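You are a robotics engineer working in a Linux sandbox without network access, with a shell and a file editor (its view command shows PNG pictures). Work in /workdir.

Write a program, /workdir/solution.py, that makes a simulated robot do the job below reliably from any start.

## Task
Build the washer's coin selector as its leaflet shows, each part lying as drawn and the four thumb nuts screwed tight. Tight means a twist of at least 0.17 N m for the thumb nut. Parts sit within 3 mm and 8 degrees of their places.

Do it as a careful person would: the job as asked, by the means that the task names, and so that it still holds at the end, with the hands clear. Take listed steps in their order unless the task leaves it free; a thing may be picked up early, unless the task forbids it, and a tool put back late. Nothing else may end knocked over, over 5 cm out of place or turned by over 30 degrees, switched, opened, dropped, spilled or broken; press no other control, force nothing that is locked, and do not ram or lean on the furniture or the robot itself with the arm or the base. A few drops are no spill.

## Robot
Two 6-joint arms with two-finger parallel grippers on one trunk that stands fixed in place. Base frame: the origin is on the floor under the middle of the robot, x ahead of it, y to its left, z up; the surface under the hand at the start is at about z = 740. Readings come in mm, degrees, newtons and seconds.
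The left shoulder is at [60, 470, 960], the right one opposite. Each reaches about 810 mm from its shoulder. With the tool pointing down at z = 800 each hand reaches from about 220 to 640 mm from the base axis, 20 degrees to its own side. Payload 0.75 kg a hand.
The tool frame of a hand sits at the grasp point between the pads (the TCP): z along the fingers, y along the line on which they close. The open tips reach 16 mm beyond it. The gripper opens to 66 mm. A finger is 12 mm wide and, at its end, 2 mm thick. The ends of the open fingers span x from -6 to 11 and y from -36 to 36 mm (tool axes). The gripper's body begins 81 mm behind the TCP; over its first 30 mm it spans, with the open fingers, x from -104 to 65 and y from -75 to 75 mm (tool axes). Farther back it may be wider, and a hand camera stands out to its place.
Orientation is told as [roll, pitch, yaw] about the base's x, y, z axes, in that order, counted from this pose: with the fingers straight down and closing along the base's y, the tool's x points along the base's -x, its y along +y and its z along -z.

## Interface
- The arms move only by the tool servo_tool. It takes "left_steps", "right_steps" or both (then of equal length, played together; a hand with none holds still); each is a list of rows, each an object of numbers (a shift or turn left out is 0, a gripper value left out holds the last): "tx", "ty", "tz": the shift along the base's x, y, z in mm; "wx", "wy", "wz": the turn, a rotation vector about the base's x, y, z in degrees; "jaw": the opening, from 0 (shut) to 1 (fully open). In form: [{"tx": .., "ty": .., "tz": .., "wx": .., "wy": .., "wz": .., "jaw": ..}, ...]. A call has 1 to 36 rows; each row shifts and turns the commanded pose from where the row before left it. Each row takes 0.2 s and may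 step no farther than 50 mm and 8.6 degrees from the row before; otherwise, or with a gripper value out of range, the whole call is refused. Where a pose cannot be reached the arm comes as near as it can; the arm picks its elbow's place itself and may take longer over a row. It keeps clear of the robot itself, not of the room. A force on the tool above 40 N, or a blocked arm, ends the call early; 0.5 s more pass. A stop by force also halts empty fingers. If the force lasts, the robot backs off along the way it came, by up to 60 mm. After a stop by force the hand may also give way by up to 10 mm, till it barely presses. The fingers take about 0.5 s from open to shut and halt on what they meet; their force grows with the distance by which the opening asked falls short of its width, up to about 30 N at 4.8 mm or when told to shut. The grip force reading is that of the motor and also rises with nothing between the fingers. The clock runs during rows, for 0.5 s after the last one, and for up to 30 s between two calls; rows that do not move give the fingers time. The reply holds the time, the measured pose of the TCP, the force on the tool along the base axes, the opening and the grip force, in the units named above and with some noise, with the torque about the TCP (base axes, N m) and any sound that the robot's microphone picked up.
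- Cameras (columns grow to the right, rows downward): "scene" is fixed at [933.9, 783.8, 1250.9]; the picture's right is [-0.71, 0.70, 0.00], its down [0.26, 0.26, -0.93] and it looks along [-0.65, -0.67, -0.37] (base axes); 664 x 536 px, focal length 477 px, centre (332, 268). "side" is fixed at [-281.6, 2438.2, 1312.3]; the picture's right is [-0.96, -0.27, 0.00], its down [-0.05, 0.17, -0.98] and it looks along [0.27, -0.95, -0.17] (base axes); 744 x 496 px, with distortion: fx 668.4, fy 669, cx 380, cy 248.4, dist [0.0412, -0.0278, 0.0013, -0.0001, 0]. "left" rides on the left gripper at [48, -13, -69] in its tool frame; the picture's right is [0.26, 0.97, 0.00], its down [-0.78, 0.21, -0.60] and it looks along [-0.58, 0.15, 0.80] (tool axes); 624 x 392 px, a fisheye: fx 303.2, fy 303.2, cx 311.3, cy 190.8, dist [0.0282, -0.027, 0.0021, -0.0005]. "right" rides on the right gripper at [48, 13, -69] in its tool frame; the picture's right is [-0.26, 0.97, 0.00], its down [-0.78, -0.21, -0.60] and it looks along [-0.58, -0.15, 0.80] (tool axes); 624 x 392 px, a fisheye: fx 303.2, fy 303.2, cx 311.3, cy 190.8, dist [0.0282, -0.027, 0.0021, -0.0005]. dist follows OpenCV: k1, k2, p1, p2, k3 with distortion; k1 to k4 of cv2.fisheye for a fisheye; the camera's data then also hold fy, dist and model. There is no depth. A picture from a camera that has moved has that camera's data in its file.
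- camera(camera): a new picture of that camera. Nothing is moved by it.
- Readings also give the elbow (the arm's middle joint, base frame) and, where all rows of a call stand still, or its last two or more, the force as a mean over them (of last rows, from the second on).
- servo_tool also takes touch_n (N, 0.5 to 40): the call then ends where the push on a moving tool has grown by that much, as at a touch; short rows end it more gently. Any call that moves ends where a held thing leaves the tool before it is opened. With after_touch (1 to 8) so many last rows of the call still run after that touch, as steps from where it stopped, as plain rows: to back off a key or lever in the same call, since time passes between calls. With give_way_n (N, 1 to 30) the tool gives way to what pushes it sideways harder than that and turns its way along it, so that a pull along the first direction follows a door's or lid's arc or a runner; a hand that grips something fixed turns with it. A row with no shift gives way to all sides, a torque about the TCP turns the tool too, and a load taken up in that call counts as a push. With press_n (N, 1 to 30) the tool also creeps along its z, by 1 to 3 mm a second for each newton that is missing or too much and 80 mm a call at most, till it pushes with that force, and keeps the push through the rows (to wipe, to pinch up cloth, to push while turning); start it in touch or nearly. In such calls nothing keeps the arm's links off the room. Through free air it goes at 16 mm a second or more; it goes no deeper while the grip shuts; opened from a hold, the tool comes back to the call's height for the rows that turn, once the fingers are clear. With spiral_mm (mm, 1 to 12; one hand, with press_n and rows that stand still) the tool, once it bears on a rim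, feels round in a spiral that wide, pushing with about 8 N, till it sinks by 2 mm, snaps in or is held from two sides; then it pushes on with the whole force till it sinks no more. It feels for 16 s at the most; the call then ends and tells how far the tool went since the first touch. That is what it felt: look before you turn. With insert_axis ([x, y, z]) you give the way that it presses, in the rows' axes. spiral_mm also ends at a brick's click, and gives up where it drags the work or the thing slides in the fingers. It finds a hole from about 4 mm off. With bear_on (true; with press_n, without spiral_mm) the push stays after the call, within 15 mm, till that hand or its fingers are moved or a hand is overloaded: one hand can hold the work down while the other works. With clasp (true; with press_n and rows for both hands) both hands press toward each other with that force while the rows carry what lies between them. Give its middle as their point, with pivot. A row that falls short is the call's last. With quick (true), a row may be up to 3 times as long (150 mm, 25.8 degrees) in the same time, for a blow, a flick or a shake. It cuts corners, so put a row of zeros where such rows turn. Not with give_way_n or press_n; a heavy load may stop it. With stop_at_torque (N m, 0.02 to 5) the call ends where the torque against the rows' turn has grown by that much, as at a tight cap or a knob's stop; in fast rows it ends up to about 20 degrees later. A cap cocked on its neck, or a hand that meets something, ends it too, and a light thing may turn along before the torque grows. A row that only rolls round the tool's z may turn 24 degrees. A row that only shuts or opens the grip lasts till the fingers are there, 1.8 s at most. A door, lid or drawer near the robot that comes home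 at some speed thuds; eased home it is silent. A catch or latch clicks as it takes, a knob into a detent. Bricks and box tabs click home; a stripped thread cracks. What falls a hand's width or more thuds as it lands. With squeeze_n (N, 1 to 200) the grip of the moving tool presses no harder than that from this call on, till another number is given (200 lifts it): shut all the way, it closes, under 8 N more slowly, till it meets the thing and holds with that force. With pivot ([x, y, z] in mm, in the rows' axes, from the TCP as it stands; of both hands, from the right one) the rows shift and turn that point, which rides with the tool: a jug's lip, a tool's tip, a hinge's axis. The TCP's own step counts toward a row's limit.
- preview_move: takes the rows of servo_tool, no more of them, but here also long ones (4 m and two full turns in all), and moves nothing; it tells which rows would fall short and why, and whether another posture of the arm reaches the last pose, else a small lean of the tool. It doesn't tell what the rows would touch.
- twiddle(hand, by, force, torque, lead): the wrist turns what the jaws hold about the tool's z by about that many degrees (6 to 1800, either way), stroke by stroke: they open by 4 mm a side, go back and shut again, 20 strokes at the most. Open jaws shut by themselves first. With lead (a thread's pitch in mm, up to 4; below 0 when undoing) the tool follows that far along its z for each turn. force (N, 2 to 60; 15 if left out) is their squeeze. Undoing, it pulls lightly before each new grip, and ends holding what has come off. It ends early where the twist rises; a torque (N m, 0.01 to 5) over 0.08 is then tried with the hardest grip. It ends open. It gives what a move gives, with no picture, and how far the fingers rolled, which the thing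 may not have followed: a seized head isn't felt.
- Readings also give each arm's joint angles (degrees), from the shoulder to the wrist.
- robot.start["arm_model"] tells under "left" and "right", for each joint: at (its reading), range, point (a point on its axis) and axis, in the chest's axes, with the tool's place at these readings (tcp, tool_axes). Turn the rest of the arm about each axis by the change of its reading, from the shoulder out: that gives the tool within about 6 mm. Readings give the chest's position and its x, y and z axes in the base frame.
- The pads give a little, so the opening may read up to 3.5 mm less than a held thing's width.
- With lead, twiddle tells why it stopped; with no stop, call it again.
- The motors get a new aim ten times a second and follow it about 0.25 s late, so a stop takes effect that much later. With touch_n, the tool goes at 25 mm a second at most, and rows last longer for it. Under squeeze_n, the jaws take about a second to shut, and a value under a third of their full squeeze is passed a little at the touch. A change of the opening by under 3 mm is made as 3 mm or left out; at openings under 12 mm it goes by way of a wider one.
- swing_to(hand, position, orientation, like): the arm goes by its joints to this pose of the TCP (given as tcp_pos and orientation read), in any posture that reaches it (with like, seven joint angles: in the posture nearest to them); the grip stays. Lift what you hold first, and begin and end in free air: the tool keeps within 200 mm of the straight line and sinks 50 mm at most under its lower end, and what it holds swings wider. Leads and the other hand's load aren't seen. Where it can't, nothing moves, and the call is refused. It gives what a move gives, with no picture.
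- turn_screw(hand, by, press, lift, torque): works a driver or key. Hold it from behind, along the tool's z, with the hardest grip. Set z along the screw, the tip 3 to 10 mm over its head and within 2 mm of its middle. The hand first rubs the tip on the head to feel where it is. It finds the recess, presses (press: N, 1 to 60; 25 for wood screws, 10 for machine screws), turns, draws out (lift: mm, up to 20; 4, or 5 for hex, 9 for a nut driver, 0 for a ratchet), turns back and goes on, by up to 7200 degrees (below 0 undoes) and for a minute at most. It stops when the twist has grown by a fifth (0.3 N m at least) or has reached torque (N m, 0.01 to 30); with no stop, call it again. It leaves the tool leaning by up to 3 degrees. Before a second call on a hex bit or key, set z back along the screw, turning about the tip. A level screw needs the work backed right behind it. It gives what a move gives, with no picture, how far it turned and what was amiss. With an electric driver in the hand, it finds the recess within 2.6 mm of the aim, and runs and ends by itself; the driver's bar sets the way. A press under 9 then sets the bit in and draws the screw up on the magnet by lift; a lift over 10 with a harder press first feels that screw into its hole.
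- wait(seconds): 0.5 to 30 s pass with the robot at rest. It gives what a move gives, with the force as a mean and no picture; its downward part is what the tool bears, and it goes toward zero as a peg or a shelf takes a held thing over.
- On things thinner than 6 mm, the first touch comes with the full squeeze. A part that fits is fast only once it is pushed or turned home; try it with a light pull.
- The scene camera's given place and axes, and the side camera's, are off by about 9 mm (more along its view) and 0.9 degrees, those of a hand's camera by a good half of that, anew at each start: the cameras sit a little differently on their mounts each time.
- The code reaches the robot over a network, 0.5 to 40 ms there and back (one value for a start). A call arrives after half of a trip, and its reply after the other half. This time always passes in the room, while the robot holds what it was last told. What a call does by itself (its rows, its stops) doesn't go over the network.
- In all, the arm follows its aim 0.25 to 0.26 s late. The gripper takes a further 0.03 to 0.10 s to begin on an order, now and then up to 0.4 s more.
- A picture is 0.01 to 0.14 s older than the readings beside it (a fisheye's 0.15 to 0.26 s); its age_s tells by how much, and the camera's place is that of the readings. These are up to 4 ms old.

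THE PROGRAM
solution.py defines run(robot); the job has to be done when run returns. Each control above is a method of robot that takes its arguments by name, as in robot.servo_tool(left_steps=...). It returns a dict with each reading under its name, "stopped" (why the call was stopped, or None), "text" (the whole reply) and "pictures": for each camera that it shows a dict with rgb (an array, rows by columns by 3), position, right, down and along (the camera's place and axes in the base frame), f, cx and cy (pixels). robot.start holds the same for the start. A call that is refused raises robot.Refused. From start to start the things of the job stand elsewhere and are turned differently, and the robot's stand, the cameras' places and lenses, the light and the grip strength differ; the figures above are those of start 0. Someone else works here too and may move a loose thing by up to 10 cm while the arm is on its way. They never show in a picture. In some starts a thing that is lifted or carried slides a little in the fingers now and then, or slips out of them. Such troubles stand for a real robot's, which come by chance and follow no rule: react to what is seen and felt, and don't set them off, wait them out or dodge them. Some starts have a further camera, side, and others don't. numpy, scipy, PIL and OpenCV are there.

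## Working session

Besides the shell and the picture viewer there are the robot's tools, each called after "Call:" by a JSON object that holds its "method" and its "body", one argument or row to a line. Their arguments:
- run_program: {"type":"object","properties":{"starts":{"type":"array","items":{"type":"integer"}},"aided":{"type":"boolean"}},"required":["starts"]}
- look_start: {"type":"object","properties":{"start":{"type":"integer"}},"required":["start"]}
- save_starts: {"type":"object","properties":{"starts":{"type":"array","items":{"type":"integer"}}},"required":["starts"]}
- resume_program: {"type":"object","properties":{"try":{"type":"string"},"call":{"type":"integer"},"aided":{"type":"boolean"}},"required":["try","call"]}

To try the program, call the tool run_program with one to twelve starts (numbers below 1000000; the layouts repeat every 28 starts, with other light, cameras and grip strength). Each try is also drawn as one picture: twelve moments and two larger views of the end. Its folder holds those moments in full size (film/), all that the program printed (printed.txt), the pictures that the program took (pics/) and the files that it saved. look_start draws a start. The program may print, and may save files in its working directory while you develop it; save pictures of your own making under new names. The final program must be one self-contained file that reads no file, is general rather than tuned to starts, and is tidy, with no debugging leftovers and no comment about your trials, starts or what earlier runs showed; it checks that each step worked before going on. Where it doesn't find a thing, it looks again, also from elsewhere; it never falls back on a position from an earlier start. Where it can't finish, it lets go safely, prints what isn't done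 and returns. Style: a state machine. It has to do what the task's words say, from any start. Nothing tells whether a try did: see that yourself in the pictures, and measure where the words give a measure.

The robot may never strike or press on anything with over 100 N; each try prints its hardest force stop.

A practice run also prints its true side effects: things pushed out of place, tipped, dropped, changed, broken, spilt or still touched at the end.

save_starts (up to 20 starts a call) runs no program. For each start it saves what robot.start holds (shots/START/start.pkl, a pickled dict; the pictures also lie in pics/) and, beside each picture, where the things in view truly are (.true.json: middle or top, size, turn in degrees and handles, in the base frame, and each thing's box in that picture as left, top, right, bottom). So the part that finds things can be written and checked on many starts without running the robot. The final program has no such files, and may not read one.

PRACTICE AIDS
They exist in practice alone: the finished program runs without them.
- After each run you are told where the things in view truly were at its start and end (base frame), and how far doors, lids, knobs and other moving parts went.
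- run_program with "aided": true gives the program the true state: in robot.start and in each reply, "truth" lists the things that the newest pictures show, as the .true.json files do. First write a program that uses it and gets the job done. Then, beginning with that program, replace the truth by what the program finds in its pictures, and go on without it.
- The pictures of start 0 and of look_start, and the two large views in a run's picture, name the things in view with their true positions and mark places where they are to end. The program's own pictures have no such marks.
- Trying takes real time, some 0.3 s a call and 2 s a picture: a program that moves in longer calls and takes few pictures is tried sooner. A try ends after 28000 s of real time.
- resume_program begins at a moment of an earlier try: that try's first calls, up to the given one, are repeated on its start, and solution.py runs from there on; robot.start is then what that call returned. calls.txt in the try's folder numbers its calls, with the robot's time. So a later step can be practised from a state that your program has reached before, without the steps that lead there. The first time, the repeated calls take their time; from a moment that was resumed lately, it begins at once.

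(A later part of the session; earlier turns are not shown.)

```bash
cd /workdir && cat src/e_calibration.py src/f_world.py
```

```text
# ------------------------------------------------------------------------------------------------ calibration

def find_mount(arm, pictures):
    """Finds where the camera sits against the open fingers, from the mean of pictures with various backgrounds."""
    opening = pictures[0].opening
    mean = Picture({**pictures[0].data, "rgb": np.mean([p.rgb for p in pictures], axis=0, dtype=np.float32)}, arm.given_mount)
    shape = finger_edges(opening)
    points, pixels, normals, _ = mean.trace(shape, np.eye(4))
    cores = mean.project(np.array([3, opening / 2 + 3, -5]) * np.c_[np.ones(len(points)), np.sign(points[:, 1]), np.ones(len(points))])
    outward = 4 * normals * np.sign(((pixels - cores) * normals).sum(1, keepdims=True))
    steps = np.arange(-19.5, 20, 1.5)
    offsets = np.stack(np.meshgrid(steps[3:-3], steps[3:-3], steps), -1).reshape(-1, 3)
    tried = mean.project(points[None, ::2] + offsets[:, None])
    outer, inner = (np.log(mean.colours(tried + k * outward[::2]).max(-1) + 25) for k in (1, -1))
    best = offsets[np.clip(outer - inner, -0.7, 0.7).mean(1).argmax()]
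    fit = fit_pose(shape, [mean], pose(t=best), stiffness(0.35, 6), (8, 6, 4, 3, 2), np.eye(4))
    note("mount", arm.side, step_between(np.eye(4), fit.T), fit.score)  #D
    if fit.score > 0.7:
        arm.mount = inverse(fit.T) @ arm.given_mount
    return fit.score > 0.7


def level_grid(frame, us, vs):
    """Points of a frame's level plane, with rows along its first axis and columns along its second."""
    return carry(frame, np.stack(np.meshgrid(us, vs, [0], indexing="ij"), -1)[:, :, 0])


def top_view(picture, points):
    """The colours at a grid of points, and where the picture shows them."""
    pixels = picture.project(points)
    seen = picture.shows(points.reshape(-1, 3), pixels.reshape(-1, 2))
    return picture.colours(pixels), seen.reshape(points.shape[:2])


def greenness(rgb):
    return (rgb[..., 1] - rgb[..., 0]) / (rgb[..., 1] + rgb[..., 0] + 20)


def guess_plate(picture):
    """The pose of the grey, plate-sized patch in the green mat, with a score from 0 to 1."""
    steps = np.arange(-80, 81) * 4.0
    points = level_grid(pose(t=picture.onto(picture.centre + [0, -70], PLATE_TOP)), steps, steps)
    rgb, seen = top_view(picture, points)
    green = np.clip((greenness(rgb) - 0.02) / 0.06, 0, 1) * seen
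    grey = np.clip(3.5 - 10 * np.ptp(rgb, axis=2) / (rgb.max(2) + 20), 0, 1) * (1 - green) * seen
    best = (0.0, np.eye(4))
    grid = level_grid(np.eye(4), steps[45:-45], steps[45:-45])
    for turn in range(-110, -69, 5):
        outside = (np.abs(grid @ spin(turn * EZ))[..., :2] - [97, 67]).max(-1)
        inner, outer = (((outside > low) & (outside < low + 18)).astype(np.float32) for low in (-20, 2))
        shares = [cv2.filter2D(layer.astype(np.float32), -1, ring / ring.sum(), borderType=cv2.BORDER_CONSTANT)
                  for layer, ring in ((grey - green, inner), (green, outer))]
        score = np.minimum(*shares) + 0.5 * (shares[0] + shares[1])
        if score.max() / 2 > best[0]:
            best = (score.max() / 2, pose(spin(turn * EZ), points[np.unravel_index(score.argmax(), score.shape)]))
    return best


def search_plate(picture, guess, spread, tries):
    """Fits the plate from a rough guess, then from poses scattered round the best so far by `spread` mm."""
    random = np.random.default_rng(0)
    best = Fit(guess)
    for attempt in range(tries):
        scatter = random.normal(size=6) * spread * [0.3, 0.3, 0.3, 0.5, 0.5, 0.8] * (attempt > 0)
        start = picture.best_shift(PLATE, nudged(best.T if attempt % 2 else guess, scatter), int(2 * spread))[1]
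        fit = fit_pose(PLATE, [picture], start, stiffness(3, 10), (12, 8, 6, 4, 3, 2))
        best = fit if fit.score > best.score else best
        if best.score > 0.5 and attempt >= 2:
            break
    return best


class Calibration:
    """Learns the plate's pose, and how the true joints and fingers of both arms differ from their readings, from
    sightings of the plate."""

    ARM_SPREAD = [2.0] * 6 + [0.3] * 3 + [1.2] * 3
    NOISE = np.diag([0.08] * 3 + [0.25] * 3) ** 2

    def __init__(self, arms):
        self.arms, self.sightings, self.plate = arms, [], None
        self.counts = {arm.side: 0 for arm in arms}
        self.state, self.prior_state = np.zeros((2, 6 + 12 * len(arms)))
        self.information = self.prior = np.diag(np.array([0.05, 0.05, 20, 100, 100, 1.0] + self.ARM_SPREAD * len(arms)) ** -2)

    def loosen(self):
        """Allows for the plate having been pushed since it was last seen."""
        covariance = np.linalg.inv(self.information)
        covariance[2:5, 2:5] += np.diag([5.0, 20.0, 20.0]) ** 2
        self.sightings, self.prior_state, self.prior = [], self.state.copy(), np.linalg.inv(covariance)

    def add(self, picture, fit):
        if self.plate is None:
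            self.plate = self.first_plate = pose(spin(heading(fit.T[:, 0]) * EZ), [*fit.T[:2, 3], PLATE_TOP])
        self.sightings.append((picture.arm, picture.joints, inverse(picture.tool) @ fit.T,
                               np.linalg.inv(fit.covariance + self.NOISE)))
        self.counts[picture.arm.side] += 1
        for _ in range(3):
            self.improve()

    def improve(self):
        information, gradient = self.prior, self.prior @ (self.state - self.prior_state)
        for arm, joints, plate_in_tool, weight in self.sightings:
            flange, slopes = forward(arm.shoulder, joints + arm.offsets)
            seen = flange @ arm.flange @ plate_in_tool
            error = step_between(self.plate, seen)
            J, first = np.zeros((6, len(self.state))), 6 + 12 * self.arms.index(arm)
            J[:, :6] = -np.eye(6)
            J[:, first:first + 12] = lever(seen[:3, 3] - flange[:3, 3]) @ np.c_[slopes, np.kron(np.eye(2), flange[:3, :3])]
            if self.counts[arm.side] > 4 and len(self.sightings) > 1:
                weight = weight / (1 + error @ weight @ error / 30)
            information = information + J.T @ weight @ J
            gradient = gradient + J.T @ weight @ error
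        self.state, self.information = self.state - np.linalg.solve(information, gradient), information
        self.plate = nudged(self.first_plate, self.state[:6])
        for arm, values in zip(self.arms, self.state[6:].reshape(-1, 12)):
            arm.offsets, arm.flange = values[:6], nudged(np.eye(4), values[6:])


# ------------------------------------------------------------------------------------------------ what is where

class Thing:
    """A part at the pose T. `seat` is its pose on the plate once it has been fitted there. A nut stands `height` over
    its seat until it is screwed down."""

    def __init__(self, kind, T, score=0.0, seat=None):
        self.kind, self.T, self.score, self.seat = kind, T, score, seat
        self.height, self.is_tight = kind.short_of_seat, False
        self.failed_holds, self.times_laid = [], 0


class Load:
    """A part in the fingers, at the pose T in the tool's frame. `anchor` is that pose as the grip left it."""

    def __init__(self, thing, grip, T):
        self.thing, self.grip, self.T, self.anchor = thing, grip, T, T

    @property
    def corners(self):
        return carry(self.T, self.thing.kind.shape.corners if self.thing.kind is not COVER else body_cloud(COVER)[::3])


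@lru_cache(maxsize=None)
def cloud_of(shape_or_solid):
    """Points all over a shape, for finding how near the gripper comes to it."""
    solids = getattr(shape_or_solid, "solids", [shape_or_solid])
    rims = [solid.edges[:, :3] for solid in solids]
    return np.vstack(rims + [(rim[::2] + solid.middle) / 2 + (rim[::2] - solid.middle) * EZ / 2 for rim, solid in zip(rims, solids)])


def sheet_cloud(width, depth, z):
    return np.stack(np.meshgrid(np.linspace(-width / 2, width / 2, 25), np.linspace(-depth / 2, depth / 2, 18), [z]), -1).reshape(-1, 3)


PLATE_CLOUD = np.vstack([cloud_of(solid) for solid in PLATE_SOLIDS])
COVER_SHEET = sheet_cloud(194, 134, -7.0)


def body_cloud(kind):
    return np.r_[cloud_of(kind.shape), COVER_SHEET] if kind is COVER else cloud_of(kind.shape)


@lru_cache(maxsize=None)
def mass_centre(kind):
    volumes = [ConvexHull(solid.corners).volume for solid in kind.shape.solids]
    return np.average([solid.corners.mean(0) for solid in kind.shape.solids], axis=0, weights=volumes)


def mass_height(kind, ups):
    """How high the centre of mass lies over a level floor when these directions of the part point up."""
    return (ups @ (mass_centre(kind) - kind.shape.corners).T).max(-1)


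def same_rest(kind, a, b):
    if kind.is_round:
        return any(abs((twin[:3, :3] @ a)[2] - b[2]) < 0.3 for twin in kind.twins)
    return any(angle(twin[:3, :3] @ a, b) < 20 for twin in kind.twins)


@lru_cache(maxsize=None)
def rests_of(kind):
    """The directions in the part that point up when it rests on a level floor, beginning with upright."""
    rests = [EZ]
    if kind in (COVER, ANVIL):
        return rests + [EY] * (kind is ANVIL)
    around = np.array([spin(EZ * turn) @ [0.1, 0, 1] for turn in range(0, 360, 30)])
    faces = -Solid(kind.shape.corners).planes[:, :3]
    for up in unit(faces[np.argsort(mass_height(kind, faces))]):
        stable = (mass_height(kind, unit(around @ aligning(EZ, up).T)) > mass_height(kind, up)).all()
        if stable and not any(same_rest(kind, up, rest) for rest in rests):
            rests.append(up)
    return rests


def attitudes(kind, up, step):
    """The different turns, about `step` degrees apart, of a part that rests with this direction up."""
    if kind.is_round and abs(up[2]) > 0.9:
        return [aligning(up, EZ)]
    twofold = any(angle(twin[:3, :3] @ up, up) < 1 or kind.is_round for twin in kind.twins[1:])
    span = 180 if twofold else 360
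    return [spin(EZ * turn) @ aligning(up, EZ) for turn in np.linspace(0, span, round(span / step), endpoint=False)]


def resting_height(kind, R, floor):
    return floor + (kind.half_height if kind is COVER else -(kind.shape.corners @ R[2]).min())


def nearest_twin(kind, T, like):
    """Among the poses in which the part looks as it does at T, the one that is turned most like `like`."""
    twins = [T @ twin for twin in kind.twins]
    if kind.is_round:
        twins = [pose(aligning(like[:3, 2], twin[:3, 2]) @ like[:3, :3], T[:3, 3]) for twin in twins]
    return min(twins, key=lambda twin: np.linalg.norm(step_between(like, twin)[:3]))


def pinched(kind, grip, T):
    """The part's pose in the tool's frame after the pads have squared and centred it, from the pose T before."""
    across, middle = T[:3, :3] @ grip.across, carry(T, grip.middle)
    by_flank = kind.is_round and abs(grip.across[2]) < 0.5
    R = aligning(T[:3, 2], T[:3, 2] * [1, 0, 1]) if by_flank else aligning(across, EY * np.sign(across[1]))
    return pose(R @ T[:3, :3], R @ (T[:3, 3] - middle) + middle * [1, 0, 1])


def settled(kind, T, floor):
    """The pose into which a part falls that is let go at T just over a level floor."""
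    if kind.is_round:
        ups = [EZ, -EZ, unit(T[2, :3] * [1, 1, 0])]
    else:
        ups = [twin[:3, :3] @ up for up in rests_of(kind) for twin in kind.twins]
    R = aligning(T[:3, :3] @ max(ups, key=lambda up: up @ T[2, :3]), EZ) @ T[:3, :3]
    return pose(R, [*T[:2, 3], resting_height(kind, R, floor)])


def levelled(kind, T):
    """T, with its tilt set right if the part lies nearly as it would on a level floor."""
    rest = settled(kind, T, 0.0)
    return pose(rest[:3, :3], T[:3, 3]) if np.linalg.norm(step_between(T, rest)[:3]) < 4.5 else T


class World:
    def __init__(self, calibration):
        self.calibration, self.things = calibration, []
        self.mat, self.leaflet = None, None

    @property
    def plate(self):
        return self.calibration.plate

    def pose_of(self, thing):
        return thing.T if thing.seat is None else self.plate @ thing.seat

    def missing(self, kind):
        return len(kind.seats) - sum(thing.kind is kind for thing in self.things)

    def open_seats(self, kind):
        return [seat for seat in kind.seats if not any(thing.seat is seat for thing in self.things)]

    def loose(self, kind):
        return [thing for thing in self.things if thing.kind is kind and thing.seat is None]

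    def slack_nuts(self):
        return [thing for thing in self.things if thing.kind is NUT and thing.seat is not None and not thing.is_tight]

    def uncovered(self):
        """The parts that are not under the cover."""
        is_open = bool(self.open_seats(COVER))
        return [thing for thing in self.things if is_open or thing.seat is None or thing.kind in (COVER, NUT)]

    def when_due(self, thing):
        """The world as it will be when this part's turn has come."""
        later, kinds = copy.copy(self), KINDS[:KINDS.index(thing.kind) + 1]
        later.things = [other for other in self.things if other is thing or other.kind not in kinds]
        later.things += [Thing(kind, None, seat=seat) for kind in kinds for seat in kind.seats]
        return later

    def explains(self, place, within=10.0):
        """Whether a known part lies at this place. A missing cover may lie on top of the fitted ones."""
        clouds = (carry(self.pose_of(thing), body_cloud(thing.kind) if thing.seat is None else cloud_of(thing.kind.shape))
                  for thing in self.uncovered() if thing.seat is None or not self.missing(COVER))
        return any(np.linalg.norm(cloud[:, :2] - place[:2], axis=1).min() < within for cloud in clouds)

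    def mat_depth(self, points):
        """How far inside the mat's border the points lie."""
        return (MAT_HALF - np.abs(carry(inverse(self.mat), points)[..., :2])).min(-1)

    def plate_depth(self, points):
        return (np.array([97, 67]) - np.abs(carry(inverse(self.plate), points)[..., :2])).min(-1)

    def outward(self, point):
        """The level direction in which the mat's nearest border is crossed."""
        uv = carry(inverse(self.mat), point)[:2]
        axis = np.argmin(MAT_HALF - np.abs(uv))
        return self.mat[:3, axis] * np.sign(uv[axis])

    def floor(self, points, margin=0.0):
        top = PLATE_TOP + COVER_TOP * (not self.open_seats(COVER))
        return np.where(self.plate_depth(points) > -margin, top, np.where(self.mat_depth(points) > -margin, MAT, TABLE))

    def walls(self):
        """The tall things before and behind the mat, as (shape, pose)."""
        return [(BEAM, np.eye(4)), (BASKET, self.mat)] + ([] if self.leaflet is None else [(LEAFLET, self.leaflet)])

    def wall_gap(self, points):
        return min(shape.distance(carry(inverse(T), points)).min() for shape, T in self.walls())

    def cloud(self, without=None):
        """Points on everything low."""
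        parts = [carry(self.plate, PLATE_CLOUD), carry(self.mat, cloud_of(BATTENS))]
        parts += [carry(self.pose_of(thing), body_cloud(thing.kind)) for thing in self.things if thing is not without]
        return np.vstack(parts)

    def fitted_blockers(self, plate, without=None):
        """The fitted parts on a plate at this pose, as Picture takes things that may hide others."""
        return [(thing.kind.shape, plate @ thing.seat, 0.6) for thing in self.things
                if thing.seat is not None and thing is not without]

    def blockers(self, without=None):
        return [] if self.mat is None else [(MAT_SLAB, self.mat, 0.0)] + self.fitted_blockers(self.plate, without)
```

```bash
cd /workdir && cat src/g_plans.py
```

```text
# ------------------------------------------------------------------------------------------------ choosing a hold

PAD = np.array([3.3, 0.0, 13.0])
HOVER = 40.0
NO_WAY, LAST_RESORT = 1e3, 120.0
HOLDS_AT_ONCE = 100


def lean_of(tools):
    return np.degrees(np.arccos(np.clip(-tools[..., 2, 2], -1, 1)))


def strain(arm, tools, rises=(0.0, 55.0)):
    """For a stack of tool poses: a cost that grows as the arm nears its limits there or straight above."""
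    cost = 0.0
    for rise in rises:
        raised = tools.copy()
        raised[..., 2, 3] += rise
        _, dip, bend, roll, pitch, twist = np.moveaxis(arm.joints_for(raised), -1, 0)
        cost = cost + np.clip((32 - bend) / 4.5, 0, 3) ** 2
        for margin, comfortable in ((-9.2 - dip, 7), (dip + 135, 10), (bend - 18, 18), (150 - bend, 10), (pitch - 15, 14),
                                    (120 - pitch, 8), (110 - np.abs(roll), 40), (168 - np.abs(twist), 15)):
            cost = cost + np.where(margin < 0, NO_WAY, 1.5 * np.clip(1 - margin / comfortable, 0, 1) ** 2)
    return cost


def viewpoint(arm, target, distance, turn=0.0, least_lean=-15):
    """The most upright pose that the arm takes with ease in which the target lies `distance` beyond its TCP."""
    facing = spin(EZ * heading(target - arm.shoulder))
    turns = [facing @ spin(-EY * lean) @ spin(EZ * turn) @ TOOL_DOWN for lean in range(least_lean, 66, 5)]
    tools = np.array([pose(R, target - R @ [-12, 0, distance]) for R in turns])
    return tools[np.argmin(strain(arm, tools, [0.0]) + 0.1 * np.arange(len(tools)))]


def way_up(tool):
    """The steepest way along which open fingers leave a part without sweeping sideways."""
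    return unit(EZ - tool[:3, 1] * tool[2, 1])


def room(world, tool, opening, cloud):
    """How near the fingers come to the cloud, the floor or the walls, or half of how near the gripper's body comes."""
    hand = fingers(round(opening))
    local = carry(inverse(tool), cloud)
    corners, body = carry(tool, hand.corners), carry(tool, GRIPPER_SKIN)
    gaps = [(corners[:, 2] - world.floor(corners, 3)).min() + 1, (body[:, 2] - world.floor(body, 6)).min() / 2,
            world.wall_gap(corners), world.wall_gap(body) / 2]
    if len(local):
        gaps += [hand.distance(local).min(), GRIPPER_BODY.distance(local).min() / 2]
    return float(min(gaps))


def crowding(gap):
    return NO_WAY if gap < 0.5 else 6 * max(0.0, 1 - gap / 4) ** 2


class Hold:
    """A grip with the tool's pose in the part's frame."""

    def __init__(self, grip, tool, cost=0.0):
        self.grip, self.tool, self.cost = grip, tool, cost

    def fits(self, kind):
        """Whether both pads bear on the grip, without the fingers meeting the rest of the part first."""
        local = carry(inverse(self.tool), body_cloud(kind))
        x, y, z = local.T
        on_pad = (z < 14.5) & (np.abs(x - PAD[0]) < 9 - z / 4)
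        return (all((on_pad & (side * y > self.grip.width / 2 - 1.2)).any() for side in (1, -1))
                and fingers(round(self.grip.width + 2)).distance(local).min() > 0.4)


def holds_of(kind, T, fineness=1):
    """The ways to hold a part that lies at T: each level grip, from both sides, with several leans and depths."""
    holds, up = [], T[2, :3]
    for grip in kind.grips:
        if abs(grip.across @ up) > (0.4 if grip.on_corner else 0.6):
            continue
        down = unit(grip.across * (grip.across @ up) - up)
        lifts = [(0.0, 0.0), (2.0, 0.4), (4.0, 1.5)] + [(5.5, 4.0)] * (fineness > 1)
        overshoots = [(8.0, 0.0), (3.0, 12.0)] if grip.on_corner else [(3.0, 0.0)]
        for across, lean in product((grip.across, -grip.across), np.linspace(-50, 50, 20 * fineness + 1)):
            z = spin(across * lean) @ down
            R, ahead = np.c_[np.cross(across, z), across, z], z - down * (z @ down)
            for (lift, lift_cost), (overshoot, risk) in product(lifts, overshoots):
                tool = pose(R, grip.middle + overshoot * ahead - lift * down - R @ PAD)
                holds.append(Hold(grip, tool, grip.cost + lift_cost + risk))
    return holds


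def spins_of(kind, T, fineness=1):
    """T, and for a round part the poses that look the same."""
    return [T @ pose(spin(EZ * turn)) for turn in np.arange(0, 360, 15 / fineness)] if kind.is_round else [T]


def squared(kind, T):
    """T, with a round part that lies on its side turned until its x axis is level."""
    if kind.is_round and abs(T[2, 2]) < 0.75:
        x = unit(np.cross(T[:3, 2], EZ))
        return pose(np.c_[x, np.cross(T[:3, 2], x), T[:3, 2]], T[:3, 3])
    return T


def swung(poses, vectors, pivots):
    """A stack of poses, each turned by its rotation vector about its pivot."""
    R = Rotation.from_rotvec(vectors.reshape(-1, 3), degrees=True).as_matrix().reshape(vectors.shape + (3,))
    result = poses.copy()
    result[..., :3, :3] = R @ poses[..., :3, :3]
    result[..., :3, 3] = np.einsum("...ij,...j->...i", R, poses[..., :3, 3] - pivots) + pivots
    return result


class Stance:
    """One end of a move: the tool's pose, and the opening with which the fingers come or go."""

    def __init__(self, tool, opening, cost):
        self.tool, self.opening, self.cost = tool, opening, cost


class Site:
    """One end of a move: for each hold, the tool poses that serve there and what they cost."""

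    def __init__(self, world, arm, cloud, holds, tools, costs, gaps, is_seat=False):
        self.world, self.cloud, self.holds, self.gaps, self.is_seat = world, cloud, holds, gaps, is_seat
        self.tools = tools.reshape(len(holds), -1, 4, 4)
        self.costs = np.broadcast_to(costs, tools.shape[:-2]).reshape(len(holds), -1).astype(float)
        self.costs[self.tools[..., 2, 2] > -0.5] = NO_WAY
        useful = self.costs < NO_WAY
        self.costs[useful] += strain(arm, self.tools[useful]) + (lean_of(self.tools[useful]) / 22) ** 2
        self.least = self.costs.min(1)

    def best(self, index, ceiling, tries=12):
        """The cheapest stance for a hold once the room round the gripper is counted, if it costs under ceiling."""
        found, tools, width = None, self.tools[index], self.holds[index].grip.width
        corners = np.r_[GRIPPER_BODY.corners, fingers(round(width + min(self.gaps))).corners]
        lowest = (tools[:, 2, :3] @ corners.T).min(1) + tools[:, 2, 3]
        costs = self.costs[index] + NO_WAY * (lowest < self.world.floor(tools[:, :3, 3], -15) - 0.5)
        for variant in np.argsort(costs)[:tries]:
            cost, tool = costs[variant], tools[variant]
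            for extra, gap in enumerate(self.gaps):
                if cost + 0.7 * extra >= ceiling:
                    break
                opening = min(width + gap, FULL_OPENING)
                near = self.cloud[np.abs(self.cloud[:, :2] - tool[:2, 3]).max(1) < (190 if lean_of(tool) > 25 else 70)]
                free = room(self.world, tool, opening, near)
                if self.is_seat:
                    free = min(free, room(self.world, shifted(tool, 1.5 * EZ), width, near))
                total = cost + 0.7 * extra + crowding(free)
                if total < ceiling:
                    found, ceiling = Stance(tool, opening, total), total
        return found


def tools_for(holds, poses):
    return np.array(poses)[None] @ np.array([hold.tool for hold in holds])[:, None]


def pick_site(world, arm, thing, holds, T, fineness=1):
    """The tool may come askew, tipped or turned about the upright, since the pads square the part as they shut."""
    is_upright = abs(T[2, 2]) >= 0.75
    tools = tools_for(holds, spins_of(thing.kind, T, fineness) if is_upright else [T])
    if thing.kind.is_round and is_upright:
        errors = [(0, 0)] + [(-5, 0), (5, 0)] * (fineness > 1)
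    else:
        errors = list(product(range(-12, 13, 4), np.linspace(-40, 40, 10 * fineness + 1)))
    pads, axes = tools[..., :3, 3] + tools[..., :3, :3] @ PAD, unit(np.cross(tools[..., :3, 1], EZ))
    tools = np.stack([swung(swung(tools, axes * tip, pads), 0 * axes + EZ * skew, pads) for tip, skew in errors], 2)
    costs = np.abs(errors) @ [0.4, 1.2 if thing.kind is PARTING_WEDGE else 0.35]
    return Site(world, arm, world.cloud(), holds, tools, costs, (18, 13, 9, 28))


def seat_site(world, arm, thing, holds, seat):
    kind = thing.kind
    poses = [T for twin in kind.twins for T in spins_of(kind, world.plate @ seat @ twin)]
    return Site(world, arm, world.cloud(without=thing), holds, tools_for(holds, poses), 0.0, (8, 5), True)


def floor_site(world, arm, thing, holds, poses, costs):
    """The part may be let go aslant, if that leaves the tool more upright and the part falls into its rest."""
    kind, poses = thing.kind, np.array(poses)
    tools = tools_for(holds, poses)
    axes = unit(np.cross(tools[..., :3, 2], -EZ))
    all_tools, all_costs = [], []
    for slant in [0] if kind is COVER else [0, 12, 24, 31, 38]:
        ups = [np.einsum("pji,hpj->hpi", poses[:, :3, :3], EZ * np.cos(a) - np.cross(axes, EZ) * np.sin(a))
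               for a in np.radians([slant, slant + 7, slant + 9])]
        heights = [mass_height(kind, up) for up in ups]
        slanted = swung(tools, axes * slant, carry_each(poses, mass_centre(kind)))
        slanted[..., 2, 3] += heights[0] - mass_height(kind, poses[:, 2, :3])
        all_tools.append(slanted)
        all_costs.append(costs + 0.7 * (slant / 12) ** 2 + NO_WAY * (slant > 0) * ((heights[2] < heights[1]) | (lean_of(tools) < slant)))
    return Site(world, arm, world.cloud(without=thing), holds, np.stack(all_tools, 2), np.stack(all_costs, 2), (8, 5))


def carry_each(poses, point):
    return poses[..., :3, :3] @ point + poses[..., :3, 3]


class Move:
    def __init__(self, arm, hold, pick, place, to_seat):
        self.arm, self.hold, self.pick, self.place, self.to_seat = arm, hold, pick, place, to_seat
        self.cost = hold.cost + pick.cost + place.cost


def cheapest_move(world, arms, thing, place_site, to_seat, ceiling, fineness=1):
    """The cheapest way to take the thing from where it lies to place_site(arm, holds), or None."""
    T = squared(thing.kind, thing.T)
    all_holds, best = holds_of(thing.kind, T, fineness), None
    for hold in all_holds:
        hold.cost += sum(2 + 3 * (angle(failed.tool[:3, 2], hold.tool[:3, 2]) < 12)
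                         for failed in thing.failed_holds if failed.grip is hold.grip)
    all_holds.sort(key=lambda hold: hold.cost + (lean_of(T @ hold.tool) / 22) ** 2)
    for first, arm in product(range(0, len(all_holds), HOLDS_AT_ONCE), arms):
        holds = [hold for hold in all_holds[first:first + HOLDS_AT_ONCE] if hold.cost < ceiling]
        source = holds and pick_site(world, arm, thing, holds, T, fineness)
        own = holds and source.least + [hold.cost for hold in holds]
        usable = [index for index, cost in enumerate(own) if cost < ceiling]
        if not usable:
            continue
        target = place_site(arm, [holds[index] for index in usable])
        for k in np.argsort(own[usable] + target.least):
            index, hold = usable[k], holds[usable[k]]
            if own[index] + target.least[k] >= ceiling:
                break
            pick = hold.fits(thing.kind) and source.best(index, ceiling - hold.cost - target.least[k], 12 * fineness)
            place = pick and target.best(k, ceiling - hold.cost - pick.cost)
            if place:
                best = Move(arm, hold, pick, place, to_seat)
                ceiling = best.cost
    return best


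def free_spots(world, arms, thing):
    """Clear places on the mat for setting a part down: two that both arms reach, and two that suit each arm."""
    kind = thing.kind
    points = level_grid(world.mat, np.arange(-420, 421, 10), np.arange(-145, 141, 10)).reshape(-1, 3)
    cloud = world.cloud(without=thing)[:, :2]
    if kind is COVER:
        clear = cKDTree(cloud / [67, 97]).query(points[:, :2] / [67, 97], p=np.inf)[0] * 67 - 60
    else:
        clear = np.minimum(cKDTree(cloud).query(points[:, :2])[0], world.mat_depth(points) + 8) - kind.shape.reach
    cramped = np.where(clear < 12, NO_WAY, 6 * np.clip(1 - clear / 60, 0, 1) ** 2)
    reaches = np.array([np.linalg.norm((points - arm.shoulder)[:, :2], axis=1) for arm in arms])
    spots = []
    for cost in [np.clip(reaches.max(0) - 560, 0, None) / 25, *(np.abs(reaches - 380) / 60)]:
        cost = cost + cramped
        for _ in range(2):
            if cost.min() < NO_WAY:
                spots.append(points[cost.argmin()])
                cost = cost + NO_WAY * (np.linalg.norm(points - spots[-1], axis=1) < 70)
    return spots


def onward_costs(world, arms, thing, poses, seat):
    """For upright poses of the part on the mat: what it costs to take it from each to its seat."""
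    holds, costs = holds_of(thing.kind, poses[0]), np.full(len(poses), 25.0)
    for arm in arms:
        target = seat_site(world, arm, thing, holds, seat)
        least = target.least + [hold.cost for hold in holds]
        for index in np.argsort(least)[:40]:
            place = least[index] < 25 and holds[index].fits(thing.kind) and target.best(index, 25)
            if place:
                tools = tools_for([holds[index]], [T for upright in poses for T in spins_of(thing.kind, upright)])[0]
                picks = (strain(arm, tools) + (lean_of(tools) / 22) ** 2).reshape(len(poses), -1).min(1)
                costs = np.minimum(costs, picks + place.cost + holds[index].cost)
    return costs


def resting_places(world, arms, thing, seat):
    """Poses in which the part may be set down on its way to the seat, and what the rest of the way costs from each."""
    kind, spots = thing.kind, free_spots(world, arms, thing)
    turns = (0, 180) if kind is COVER else range(0, 360, 30)

    def laid(up):
        return [pose(R, [*spot[:2], resting_height(kind, R, MAT)])
                for spot in spots for R in (spin(EZ * (turn + heading(world.mat[:, 0]))) @ aligning(up, EZ) for turn in turns)]

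    if not spots:
        return [], []
    upright = laid(EZ)
    onward = onward_costs(world, arms, thing, upright, seat)
    flips = [twin for twin in kind.twins if twin[2, 2] < 0][:1]
    poses = upright + [T @ flip for flip in flips for T in upright]
    costs = list(onward) * (1 + len(flips))
    if max((twin[:3, :3] @ thing.T[2, :3])[2] for twin in kind.twins) < 0.75:
        lies = squared(kind, thing.T)[2, :3]
        ups = [lies] if kind.is_round and abs(lies[2]) < 0.75 else \
            [EY, -EY] if kind.is_round else [twin[:3, :3] @ up for up in rests_of(kind)[1:] for twin in kind.twins]
        for up in ups:
            if abs(up[2]) < 0.5 and mass_height(kind, up) < 13:
                poses += laid(up)
                costs += [onward.min() + 14 + 12 * thing.times_laid] * len(upright)
    return poses, np.array(costs)


def plan_relay(world, arms, thing, relay_cost=0.0, ceiling=LAST_RESORT, seat=None):
    """The move that takes the thing to a place on the mat from which it gets to a seat most easily, or None. If it is
    the last resort and hard to find, more holds are tried."""
    poses, costs = resting_places(world, arms, thing, world.open_seats(thing.kind)[0] if seat is None else seat)

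    def search(fineness, ceiling):
        return cheapest_move(world, arms, thing, lambda arm, holds: floor_site(world, arm, thing, holds, poses, costs + relay_cost),
                             False, ceiling, fineness)

    move = search(1, ceiling) if poses else None
    if poses and ceiling == LAST_RESORT and (not move or move.hold.cost + move.pick.cost > 15):
        return search(3, move.cost if move else ceiling) or move
    return move


def plan_move(world, arms, thing, seat, relay_cost=5.0):
    """The next move of the thing: to its seat, or onto the mat where it then lies better. None if there is no way."""
    direct = None
    if abs(thing.T[2, 2]) > 0.993 and (thing.T[2, 2] > 0 or any(twin[2, 2] < 0 for twin in thing.kind.twins)):
        direct = cheapest_move(world, arms, thing, lambda arm, holds: seat_site(world, arm, thing, holds, seat), True, 40)
    if direct and direct.cost < relay_cost + 2:
        return direct
    return plan_relay(world, arms, thing, relay_cost, direct.cost if direct else LAST_RESORT, seat) or direct


def gets_hemmed_in(world, arms, thing):
    """Whether a part beside the plate will be much harder to pick up when its turn has come than it is now."""
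    def cost(world):
        T = squared(thing.kind, thing.T)
        move = cheapest_move(world, arms, thing, lambda arm, holds: pick_site(world, arm, thing, holds, T), False, LAST_RESORT)
        return move.cost if move else NO_WAY

    return world.plate_depth(thing.T[:3, 3]) > -130 and cost(world.when_due(thing)) > min(cost(world) + 8, LAST_RESORT)


class Stroke:
    """A way to turn a nut: the arm, its tool's first pose in the plate's frame, and how far it turns from there."""

    OPENING = 42.0

    def __init__(self, arm, tool, span):
        self.arm, self.tool, self.span = arm, tool, span


def plan_stroke(world, arms, nut):
    """The longest stroke round a nut on its stud, or None. Far from the shoulder, the tool leans all along it."""
    middle, cloud = carry(world.pose_of(nut), NUT.grips[0].middle), world.cloud(without=nut)
    strokes = []
    for arm in arms:
        for lean in (0, 12, 18, 24, 30, 35):
            turns = [spin(EZ * (heading(middle - arm.shoulder) + turn)) @ spin(-EY * lean) @ TOOL_DOWN for turn in range(144, -145, -8)]
            tools = np.array([pose(R, middle - R @ PAD) for R in turns])
            easy = strain(arm, tools, (0.0, 35.0)) < 4.5
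            easy[easy] = [room(world, tool, Stroke.OPENING, cloud) > 2.5 for tool in tools[easy]]
            runs = [np.r_[easy[first:], False].argmin() for first in range(len(tools))]
            if max(runs) > 3:
                strokes.append(Stroke(arm, inverse(world.plate) @ tools[np.argmax(runs)], 8 * (max(runs) - 1)))
    return max(strokes, key=lambda stroke: stroke.span - lean_of(stroke.tool), default=None)


def pairings(world, arms, kind):
    """Pairs of a loose part and an open seat, beginning with those that share out the parts best."""
    things, seats = world.loose(kind), world.open_seats(kind)

    def stretch(arm, T):
        return max(0.0, np.linalg.norm((T[:3, 3] - arm.shoulder)[:2]) - 500) ** 2

    costs = np.array([[min(stretch(arm, thing.T) + stretch(arm, world.plate @ seat) for arm in arms) for seat in seats]
                      for thing in things]).reshape(len(things), len(seats))
    best = list(zip(*linear_sum_assignment(costs)))
    return [(things[i], seats[j]) for i, j in sorted(np.ndindex(costs.shape), key=lambda pair: (pair not in best, costs[pair]))]
```

```bash
cd /workdir && cat src/h_finding.py
```

```text
# ------------------------------------------------------------------------------------------------ finding things

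def green_picture(picture):
    """The picture with nothing in it but the borders of green areas."""
    green = np.clip(greenness(picture.smooth) / 0.08, -1, 1)[..., None] * np.full(3, 60.0) + 128
    return Picture({**picture.data, "rgb": np.uint8(green)}, picture.camera, picture.blockers)


def find_mat(plate, pictures):
    """The mat's pose, from pictures that show all of it. It is looked for round the plate."""
    views, prior = [green_picture(picture) for picture in pictures], stiffness([0.02, 0.02, 2], [15, 15, 0.1])
    guesses = (plate @ pose(t=(0, v, MAT - PLATE_TOP)) for v in (-70, -35, 0))
    best = max((fit_pose(MAT_GREEN, views, guess, prior, (24, 16, 10, 6, 4)) for guess in guesses), key=lambda fit: fit.score)
    note("mat", best.score, (inverse(plate) @ best.T)[:3, 3], heading((inverse(plate) @ best.T)[:, 0]))  #D
    return best.T if best.score > 0.2 else None


def find_leaflet(mat, pictures):
    """The pose of the leaflet on its easel behind the mat, or None."""
    guesses = [mat @ pose(spin(turn * EZ) @ spin(LEAFLET_SLOPE * EX), (u, 235, -7))
               for u in range(-200, 201, 40) for turn in (-5, 0, 5)]
    prior = stiffness([0.1, 0.1, 4], [20, 20, 0.5])
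    best = max((fit_pose(LEAFLET, pictures, guess, prior, (28, 16, 8, 4, 2)) for guess in guesses), key=lambda fit: fit.score)
    note("leaflet", best.score, (inverse(mat) @ best.T)[:3, 3], heading((inverse(mat) @ best.T)[:, 0]))  #D
    return best.T if best.score > 0.25 else None


CELL = 1.5
BENCH_US, BENCH_VS = np.arange(-560, 560, CELL), np.arange(-203, 275, CELL)


def colour_gap(rgb, ground):
    """How much colours differ from a ground colour, in hue and in brightness; 1 is a clear difference."""
    ratio = np.log((rgb + 25) / (ground + 25.0))
    light = ratio.mean(-1, keepdims=True)
    return np.linalg.norm(ratio - light, axis=-1) / 0.12, np.abs(light[..., 0]) / 0.35


def oddness(rgb, on_green):
    """From 0 to 1: how much each colour of a top view differs from its surroundings, unless it runs on in a line."""
    image = np.uint8(np.clip(rgb, 0, 255))
    grounds = [cv2.medianBlur(image, 35)]
    for axis in (0, 1):
        index = np.clip(np.arange(0, image.shape[axis], 3) + np.arange(-56, 57, 7)[:, None], 0, image.shape[axis] - 1)
        grounds.append(cv2.resize(np.median(np.take(image, index, axis), axis), image.shape[1::-1]))
    odd = np.min([np.hypot(*colour_gap(rgb, ground)) for ground in grounds], axis=0)
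    if on_green.sum() > 2000:
        unlike_mat = 1.3 * colour_gap(rgb, np.median(rgb[on_green], axis=0))[0]
        odd = np.where(on_green, np.maximum(np.minimum(odd, unlike_mat), np.minimum(unlike_mat, 1 - greenness(rgb) / 0.04)), odd)
    return odd ** 4 / (1 + odd ** 4)


def odd_map(world, pictures, with_plate):
    """The bench's grid of points, and how odd they look in the pictures that show them best."""
    points = level_grid(shifted(world.mat, 3 * EZ), BENCH_US, BENCH_VS)
    on_plate = world.plate_depth(points) > 0
    points[on_plate, 2] = world.floor(points[on_plate]) + (7 if with_plate else 0)
    green = (world.mat_depth(points) > 10) & ~on_plate
    total, weights = np.zeros(green.shape), np.full(green.shape, 1e-9)
    fixed = [(shape, T, 3.0) for shape, T in world.walls()] + [(BATTENS, world.mat, 3.0), (PLATE_BLOCK, world.plate, 4.0)]
    for picture in pictures:
        foot = carry(inverse(world.mat), picture.eye)
        window = np.ix_(np.abs(BENCH_US - foot[0]) < 240, np.abs(BENCH_VS - foot[1]) < 280)
        rgb, seen = top_view(picture.placed(picture.camera, picture.blockers + fixed), points[window])
        weight = seen * (200 / np.linalg.norm(points[window] - picture.eye, axis=2)) ** 8
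        total[window] += oddness(rgb, seen & green[window]) * weight
        weights[window] += weight
    return points, total / weights * (weights > 0.003)


def odd_places(points, odd):
    """The middles of the odd patches, the oddest first."""
    solid = cv2.morphologyEx(cv2.GaussianBlur(odd, (0, 0), 1.5), cv2.MORPH_OPEN, np.ones((4, 4)))
    places = []
    while solid.max() > 0.22 and len(places) < 60:
        peak = np.unravel_index(solid.argmax(), solid.shape)
        labels = cv2.connectedComponents(np.uint8(solid > 0.5 * solid[peak]))[1]
        patch = (labels == labels[peak]) & (np.linalg.norm(points - points[peak], axis=2) < 70)
        places.append(points[patch].mean(0))
        solid[cv2.dilate(np.uint8(patch), np.ones((7, 7))) > 0] = 0
    return places


def along_ray(picture, T, z):
    """T, slid along the camera's line of sight to the height z."""
    way = T[:3, 3] - picture.eye
    return pose(T[:3, :3], picture.eye + way * (z - picture.eye[2]) / way[2])


def supports(world, kind, place, upright):
    """The floors that a part at this place may rest on, each with a tilt that an edge under it may give it."""
    level = np.eye(3)
    if kind is COVER:
        return [(floor, level) for floor in ((PLATE_TOP + 16, PLATE_TOP + STUD_TOP - 2) if world.plate_depth(place) > 0 else (MAT + 14, MAT))]
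    depth, hinge_line = world.mat_depth(place), np.cross(EZ, world.outward(place))
    found = [(MAT, level)] * int(depth > -9) + [(TABLE, level)] * int(depth < 3)
    if upright and -kind.shape.reach - 3 < depth < 8:
        found += [(TABLE, spin(hinge_line * tilt)) for tilt in (16, 30)]
    depth = world.plate_depth(place)
    if depth > -kind.shape.reach:
        top = float(world.floor(place, kind.shape.reach))
        tilts = [spin(spin(EZ * turn) @ EX * 22) for turn in range(0, 360, 60)]
        found = found * int(depth < 3) + [(top, level)] + [(top if depth > 0 else MAT, tilt) for tilt in tilts]
    return found


def candidates(world, kind, picture, place, span_mm, rests):
    """Poses of a part of this kind near the place that match the picture, the best first, as (score, pose)."""
    span = int(span_mm * picture.focal[0] / np.linalg.norm(place - picture.eye))
    found = []
    for up in rests:
        for floor, tilt in supports(world, kind, place, up[2] > 0.99):
            for R in attitudes(kind, up, min(15, 190 / kind.shape.reach)):
                z = resting_height(kind, tilt @ R, floor)
                score, T = picture.best_shift(kind.shape, along_ray(picture, pose(tilt @ R, place), z), span)
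                found.append((score, along_ray(picture, T, z)))
    return sorted(found, key=lambda entry: -entry[0])


def lying_prior(world, kind, T):
    """How far a part's pose may be from one that is guessed from its support."""
    at_edge = abs(world.mat_depth(T[:3, 3]) + kind.shape.reach / 2) < kind.shape.reach / 2 + 8
    if at_edge or world.plate_depth(T[:3, 3]) > -kind.shape.reach and kind is not COVER:
        return stiffness([5, 5, 8], [10, 10, 2])
    return stiffness([0.6, 0.6, 8], [10, 10, 1.2])


def refit(world, kind, picture, T, span_mm):
    """Fits the part to a picture, from a pose that may be off sideways by span_mm."""
    span = int(span_mm * picture.focal[0] / np.linalg.norm(T[:3, 3] - picture.eye))
    T = along_ray(picture, picture.best_shift(kind.shape, T, span)[1], T[2, 3])
    fits = [fit_pose(kind.shape, [picture], T @ like, lying_prior(world, kind, T), (4, 3, 2)) for like in kind.lookalikes]
    return max(fits, key=lambda fit: fit.score)


def best_views(pictures, place, count):
    """The pictures that show the place and its surroundings from nearest."""
    around = np.r_[place[:2], max(place[2], MAT + 3)] + 14 * np.array([0 * EX, EX, -EX, EY, -EY])
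    clear = [picture for picture in pictures if picture.shows(around).all()]
    return sorted(clear, key=lambda picture: np.linalg.norm(picture.eye - place))[:count]


def tinted(tint, colours):
    """The share of the colours that have the tint. Those that glare may have paled count less."""
    hue, saturation, value = cv2.cvtColor(np.float32(colours).reshape(1, -1, 3) / 255, cv2.COLOR_RGB2HSV)[0].T
    hue, saturation_fits, value_fits = ((x >= low) & (x <= high + 0.01)
                                        for x, (low, high) in zip(((hue + 90) % 360 - 90, saturation, value), tint))
    hue |= saturation < 0.13
    paled = (value > 0.6) & (saturation < 0.5) & (hue & (value < 0.85) if tint in (DARK, WHITE, STEEL) else hue | (value > 0.97))
    return float(np.maximum(hue & saturation_fits & value_fits, 0.45 * paled).mean())


def likeness(kind, picture, fit):
    """From 0 to 1: how much what the picture shows at the fitted pose looks like such a part."""
    inner = carry(fit.T, np.vstack([(cloud_of(solid)[::3] - solid.middle) * 0.7 + solid.middle for solid in kind.shape.solids]))
    inner = inner[picture.shows(inner) & (inner[:, 2] > fit.T[2, 3] + 3 if kind.shape.is_polished else True)]
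    if len(inner) < 5:
        return 0.0
    share = tinted(kind.tint, picture.colours(picture.project(inner)))
    if kind is SWITCH:
        button = picture.project(carry(fit.T, (cloud_of(kind.shape.solids[1]) - [-8, 8, 0]) * 0.6 + [-8, 8.5, 0]))
        share = min(share, 0.45) + min(tinted(RED, picture.colours(button)), 0.3) / 2
    return (fit.score + fit.weakest) / 2 * min(1.0, 0.4 + share)


def recognise(world, kind, views, place, span_mm=14):
    """The likeliest part of this kind near the place."""
    def best_among(rests):
        best = Thing(kind, pose(t=place))
        for _, T in candidates(world, kind, views[0], place, span_mm, rests)[:4]:
            fit = refit(world, kind, views[0], T, 1)
            score = likeness(kind, views[0], fit)
            best = Thing(kind, fit.T, score) if score > best.score else best
        others = [likeness(kind, view, refit(world, kind, view, best.T, 8)) for view in views[1:]]
        best.score = np.mean(sorted([best.score, *others])[-2:])
        return best

    upright = best_among([EZ])
    tipped = [up for up in rests_of(kind)[1:] if mass_height(kind, up) < 12.5]
    if not tipped or upright.score > 0.62 and world.mat_depth(place) > 10:
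        return upright
    other = best_among(tipped)
    other.score -= 0.06
    return max(upright, other, key=lambda thing: thing.score)


def find_again(world, thing, picture):
    """The part near its known pose. That pose is preferred to other ways of lying which look much the same."""
    fit = refit(world, thing.kind, picture, thing.T, 12)
    same = Thing(thing.kind, fit.T, likeness(thing.kind, picture, fit))
    if same.score > 0.62:
        return same
    other = recognise(world, thing.kind, [picture], thing.T[:3, 3])
    return other if other.score > same.score + 0.07 else same


def find_at_seat(world, thing, pictures):
    """A fitted part, from pictures that are told in the plate's frame: in its seat, hanging over it, cocked on its
    pocket's rim or on some of the studs, or upside down."""
    kind, seat = thing.kind, thing.seat
    others = world.fitted_blockers(np.eye(4), without=thing) + [(POCKETS, np.eye(4), 2.0)]
    views = [picture.placed(picture.camera, picture.blockers + others) for picture in pictures]
    rises = {0.0, kind.short_of_seat or 4.0, kind.catch}
    starts, prior = [(shifted(seat, rise * EZ), 0.04 * (rise <= kind.short_of_seat)) for rise in rises], stiffness(3, 2.5)
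    if kind.catch == POCKET_TOP:
        cocked = (turned(seat, spin(EZ * turn) @ EX * 14, seat[:3, 3] - 3 * EZ) for turn in range(0, 360, 45))
        starts, prior = starts + [(shifted(T, 2 * EZ), 0.0) for T in cocked], stiffness(1, 0.6)
    if kind is COVER:
        hanging = shifted(seat, (kind.catch - 2) * EZ)
        starts += [(along_ray(view, view.best_shift(kind.shape, hanging, 40)[1], hanging[2, 3]), 0.0) for view in views]
        for u, v in STUDS + [(83, 0), (-83, 0), (0, 53), (0, -53)]:
            tilt = np.degrees((kind.catch - 2) / 2 / np.hypot(u, v))
            starts.append((turned(seat, tilt * unit(np.cross(EZ, [u, v, 0])), seat[:3, 3] + [u, v, -11]), 0.0))
    if kind is NUT:
        starts += [(T @ pose(spin(180 * EX)), 0.0) for T, _ in starts]
    finds = []
    for start, bonus in starts:
        fit = fit_pose(kind.shape, views, start, prior, (5, 3, 2))
        share = np.median([likeness(kind, view, Fit(fit.T, 1.0, 1.0)) for view in views])
        finds.append(Thing(kind, fit.T, fit.score * share + bonus))
    return max(finds, key=lambda found: found.score)


def is_home(thing, found):
    step = step_between(thing.seat, found.T)
    return (found.score > 0.3 and np.linalg.norm(step[:3]) < 7 and np.linalg.norm(step[3:5]) < 2.8
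            and -4 < step[5] < 2.3 + (0 if thing.is_tight else thing.kind.short_of_seat))


def overlap(world, a, b, gap=0.0):
    """Whether two parts come nearer to each other than the gap."""
    A, B = world.pose_of(a), world.pose_of(b)
    return np.linalg.norm(A[:3, 3] - B[:3, 3]) < a.kind.shape.reach + b.kind.shape.reach + gap and \
        a.kind.shape.distance(carry(inverse(A) @ B, cloud_of(b.kind.shape))).min() < gap


# The anvil's plain outline is matched by many things, and the clear cover's faint one is never matched well.
ALLOWANCES = {ANVIL: -0.08, COVER: 0.08}


def take_stock(world, pictures, near=None, with_plate=False):
    """Adds the missing parts that the pictures show to the world. Returns the finds that are too doubtful for that."""
    def accept(things, least):
        for thing in sorted(things, key=lambda thing: -thing.score):
            if (thing.score > least and world.missing(thing.kind) and not world.explains(thing.T[:3, 3], 5)
                    and not any(overlap(world, thing, other, -1.0) for other in world.things)):
                world.things.append(thing)
                note("  found", thing.kind.name, thing.score, thing.T[:3, 3], "tilt", angle(thing.T[:3, 2], EZ))  #D

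    places = [place for place in odd_places(*odd_map(world, pictures, with_plate)) if world.wall_gap(place) > 4]
    if near is not None:
        places = [place for place in places if 8 < np.linalg.norm(place - near) < 40] + [near]
    finds, disc = [], level_grid(np.eye(4), *[np.arange(-10, 11, 2.0)] * 2)
    for place in places:
        views = best_views(pictures, place, 3)
        if views and not world.explains(place):
            kinds = [kind for kind in KINDS if world.missing(kind)
                     and max(tinted(kind.tint, view.colours(view.project(place + disc))) for view in views) > 0.12]
            things = [recognise(world, kind, views, place) for kind in kinds]
            for thing in things:
                thing.score += ALLOWANCES.get(thing.kind, 0.0)
            accept(things, 0.72)
            finds += things
    note("  finds", *[f"{t.kind.name} {t.score:.2f} {t.T[:2, 3].round()};" for t in sorted(finds, key=lambda t: -t.score) if t not in world.things][:8])  #D
    accept(finds, 0.6 if near is None else 0.45)
    return [thing for thing in finds if thing.score > 0.25 and thing not in world.things]
```

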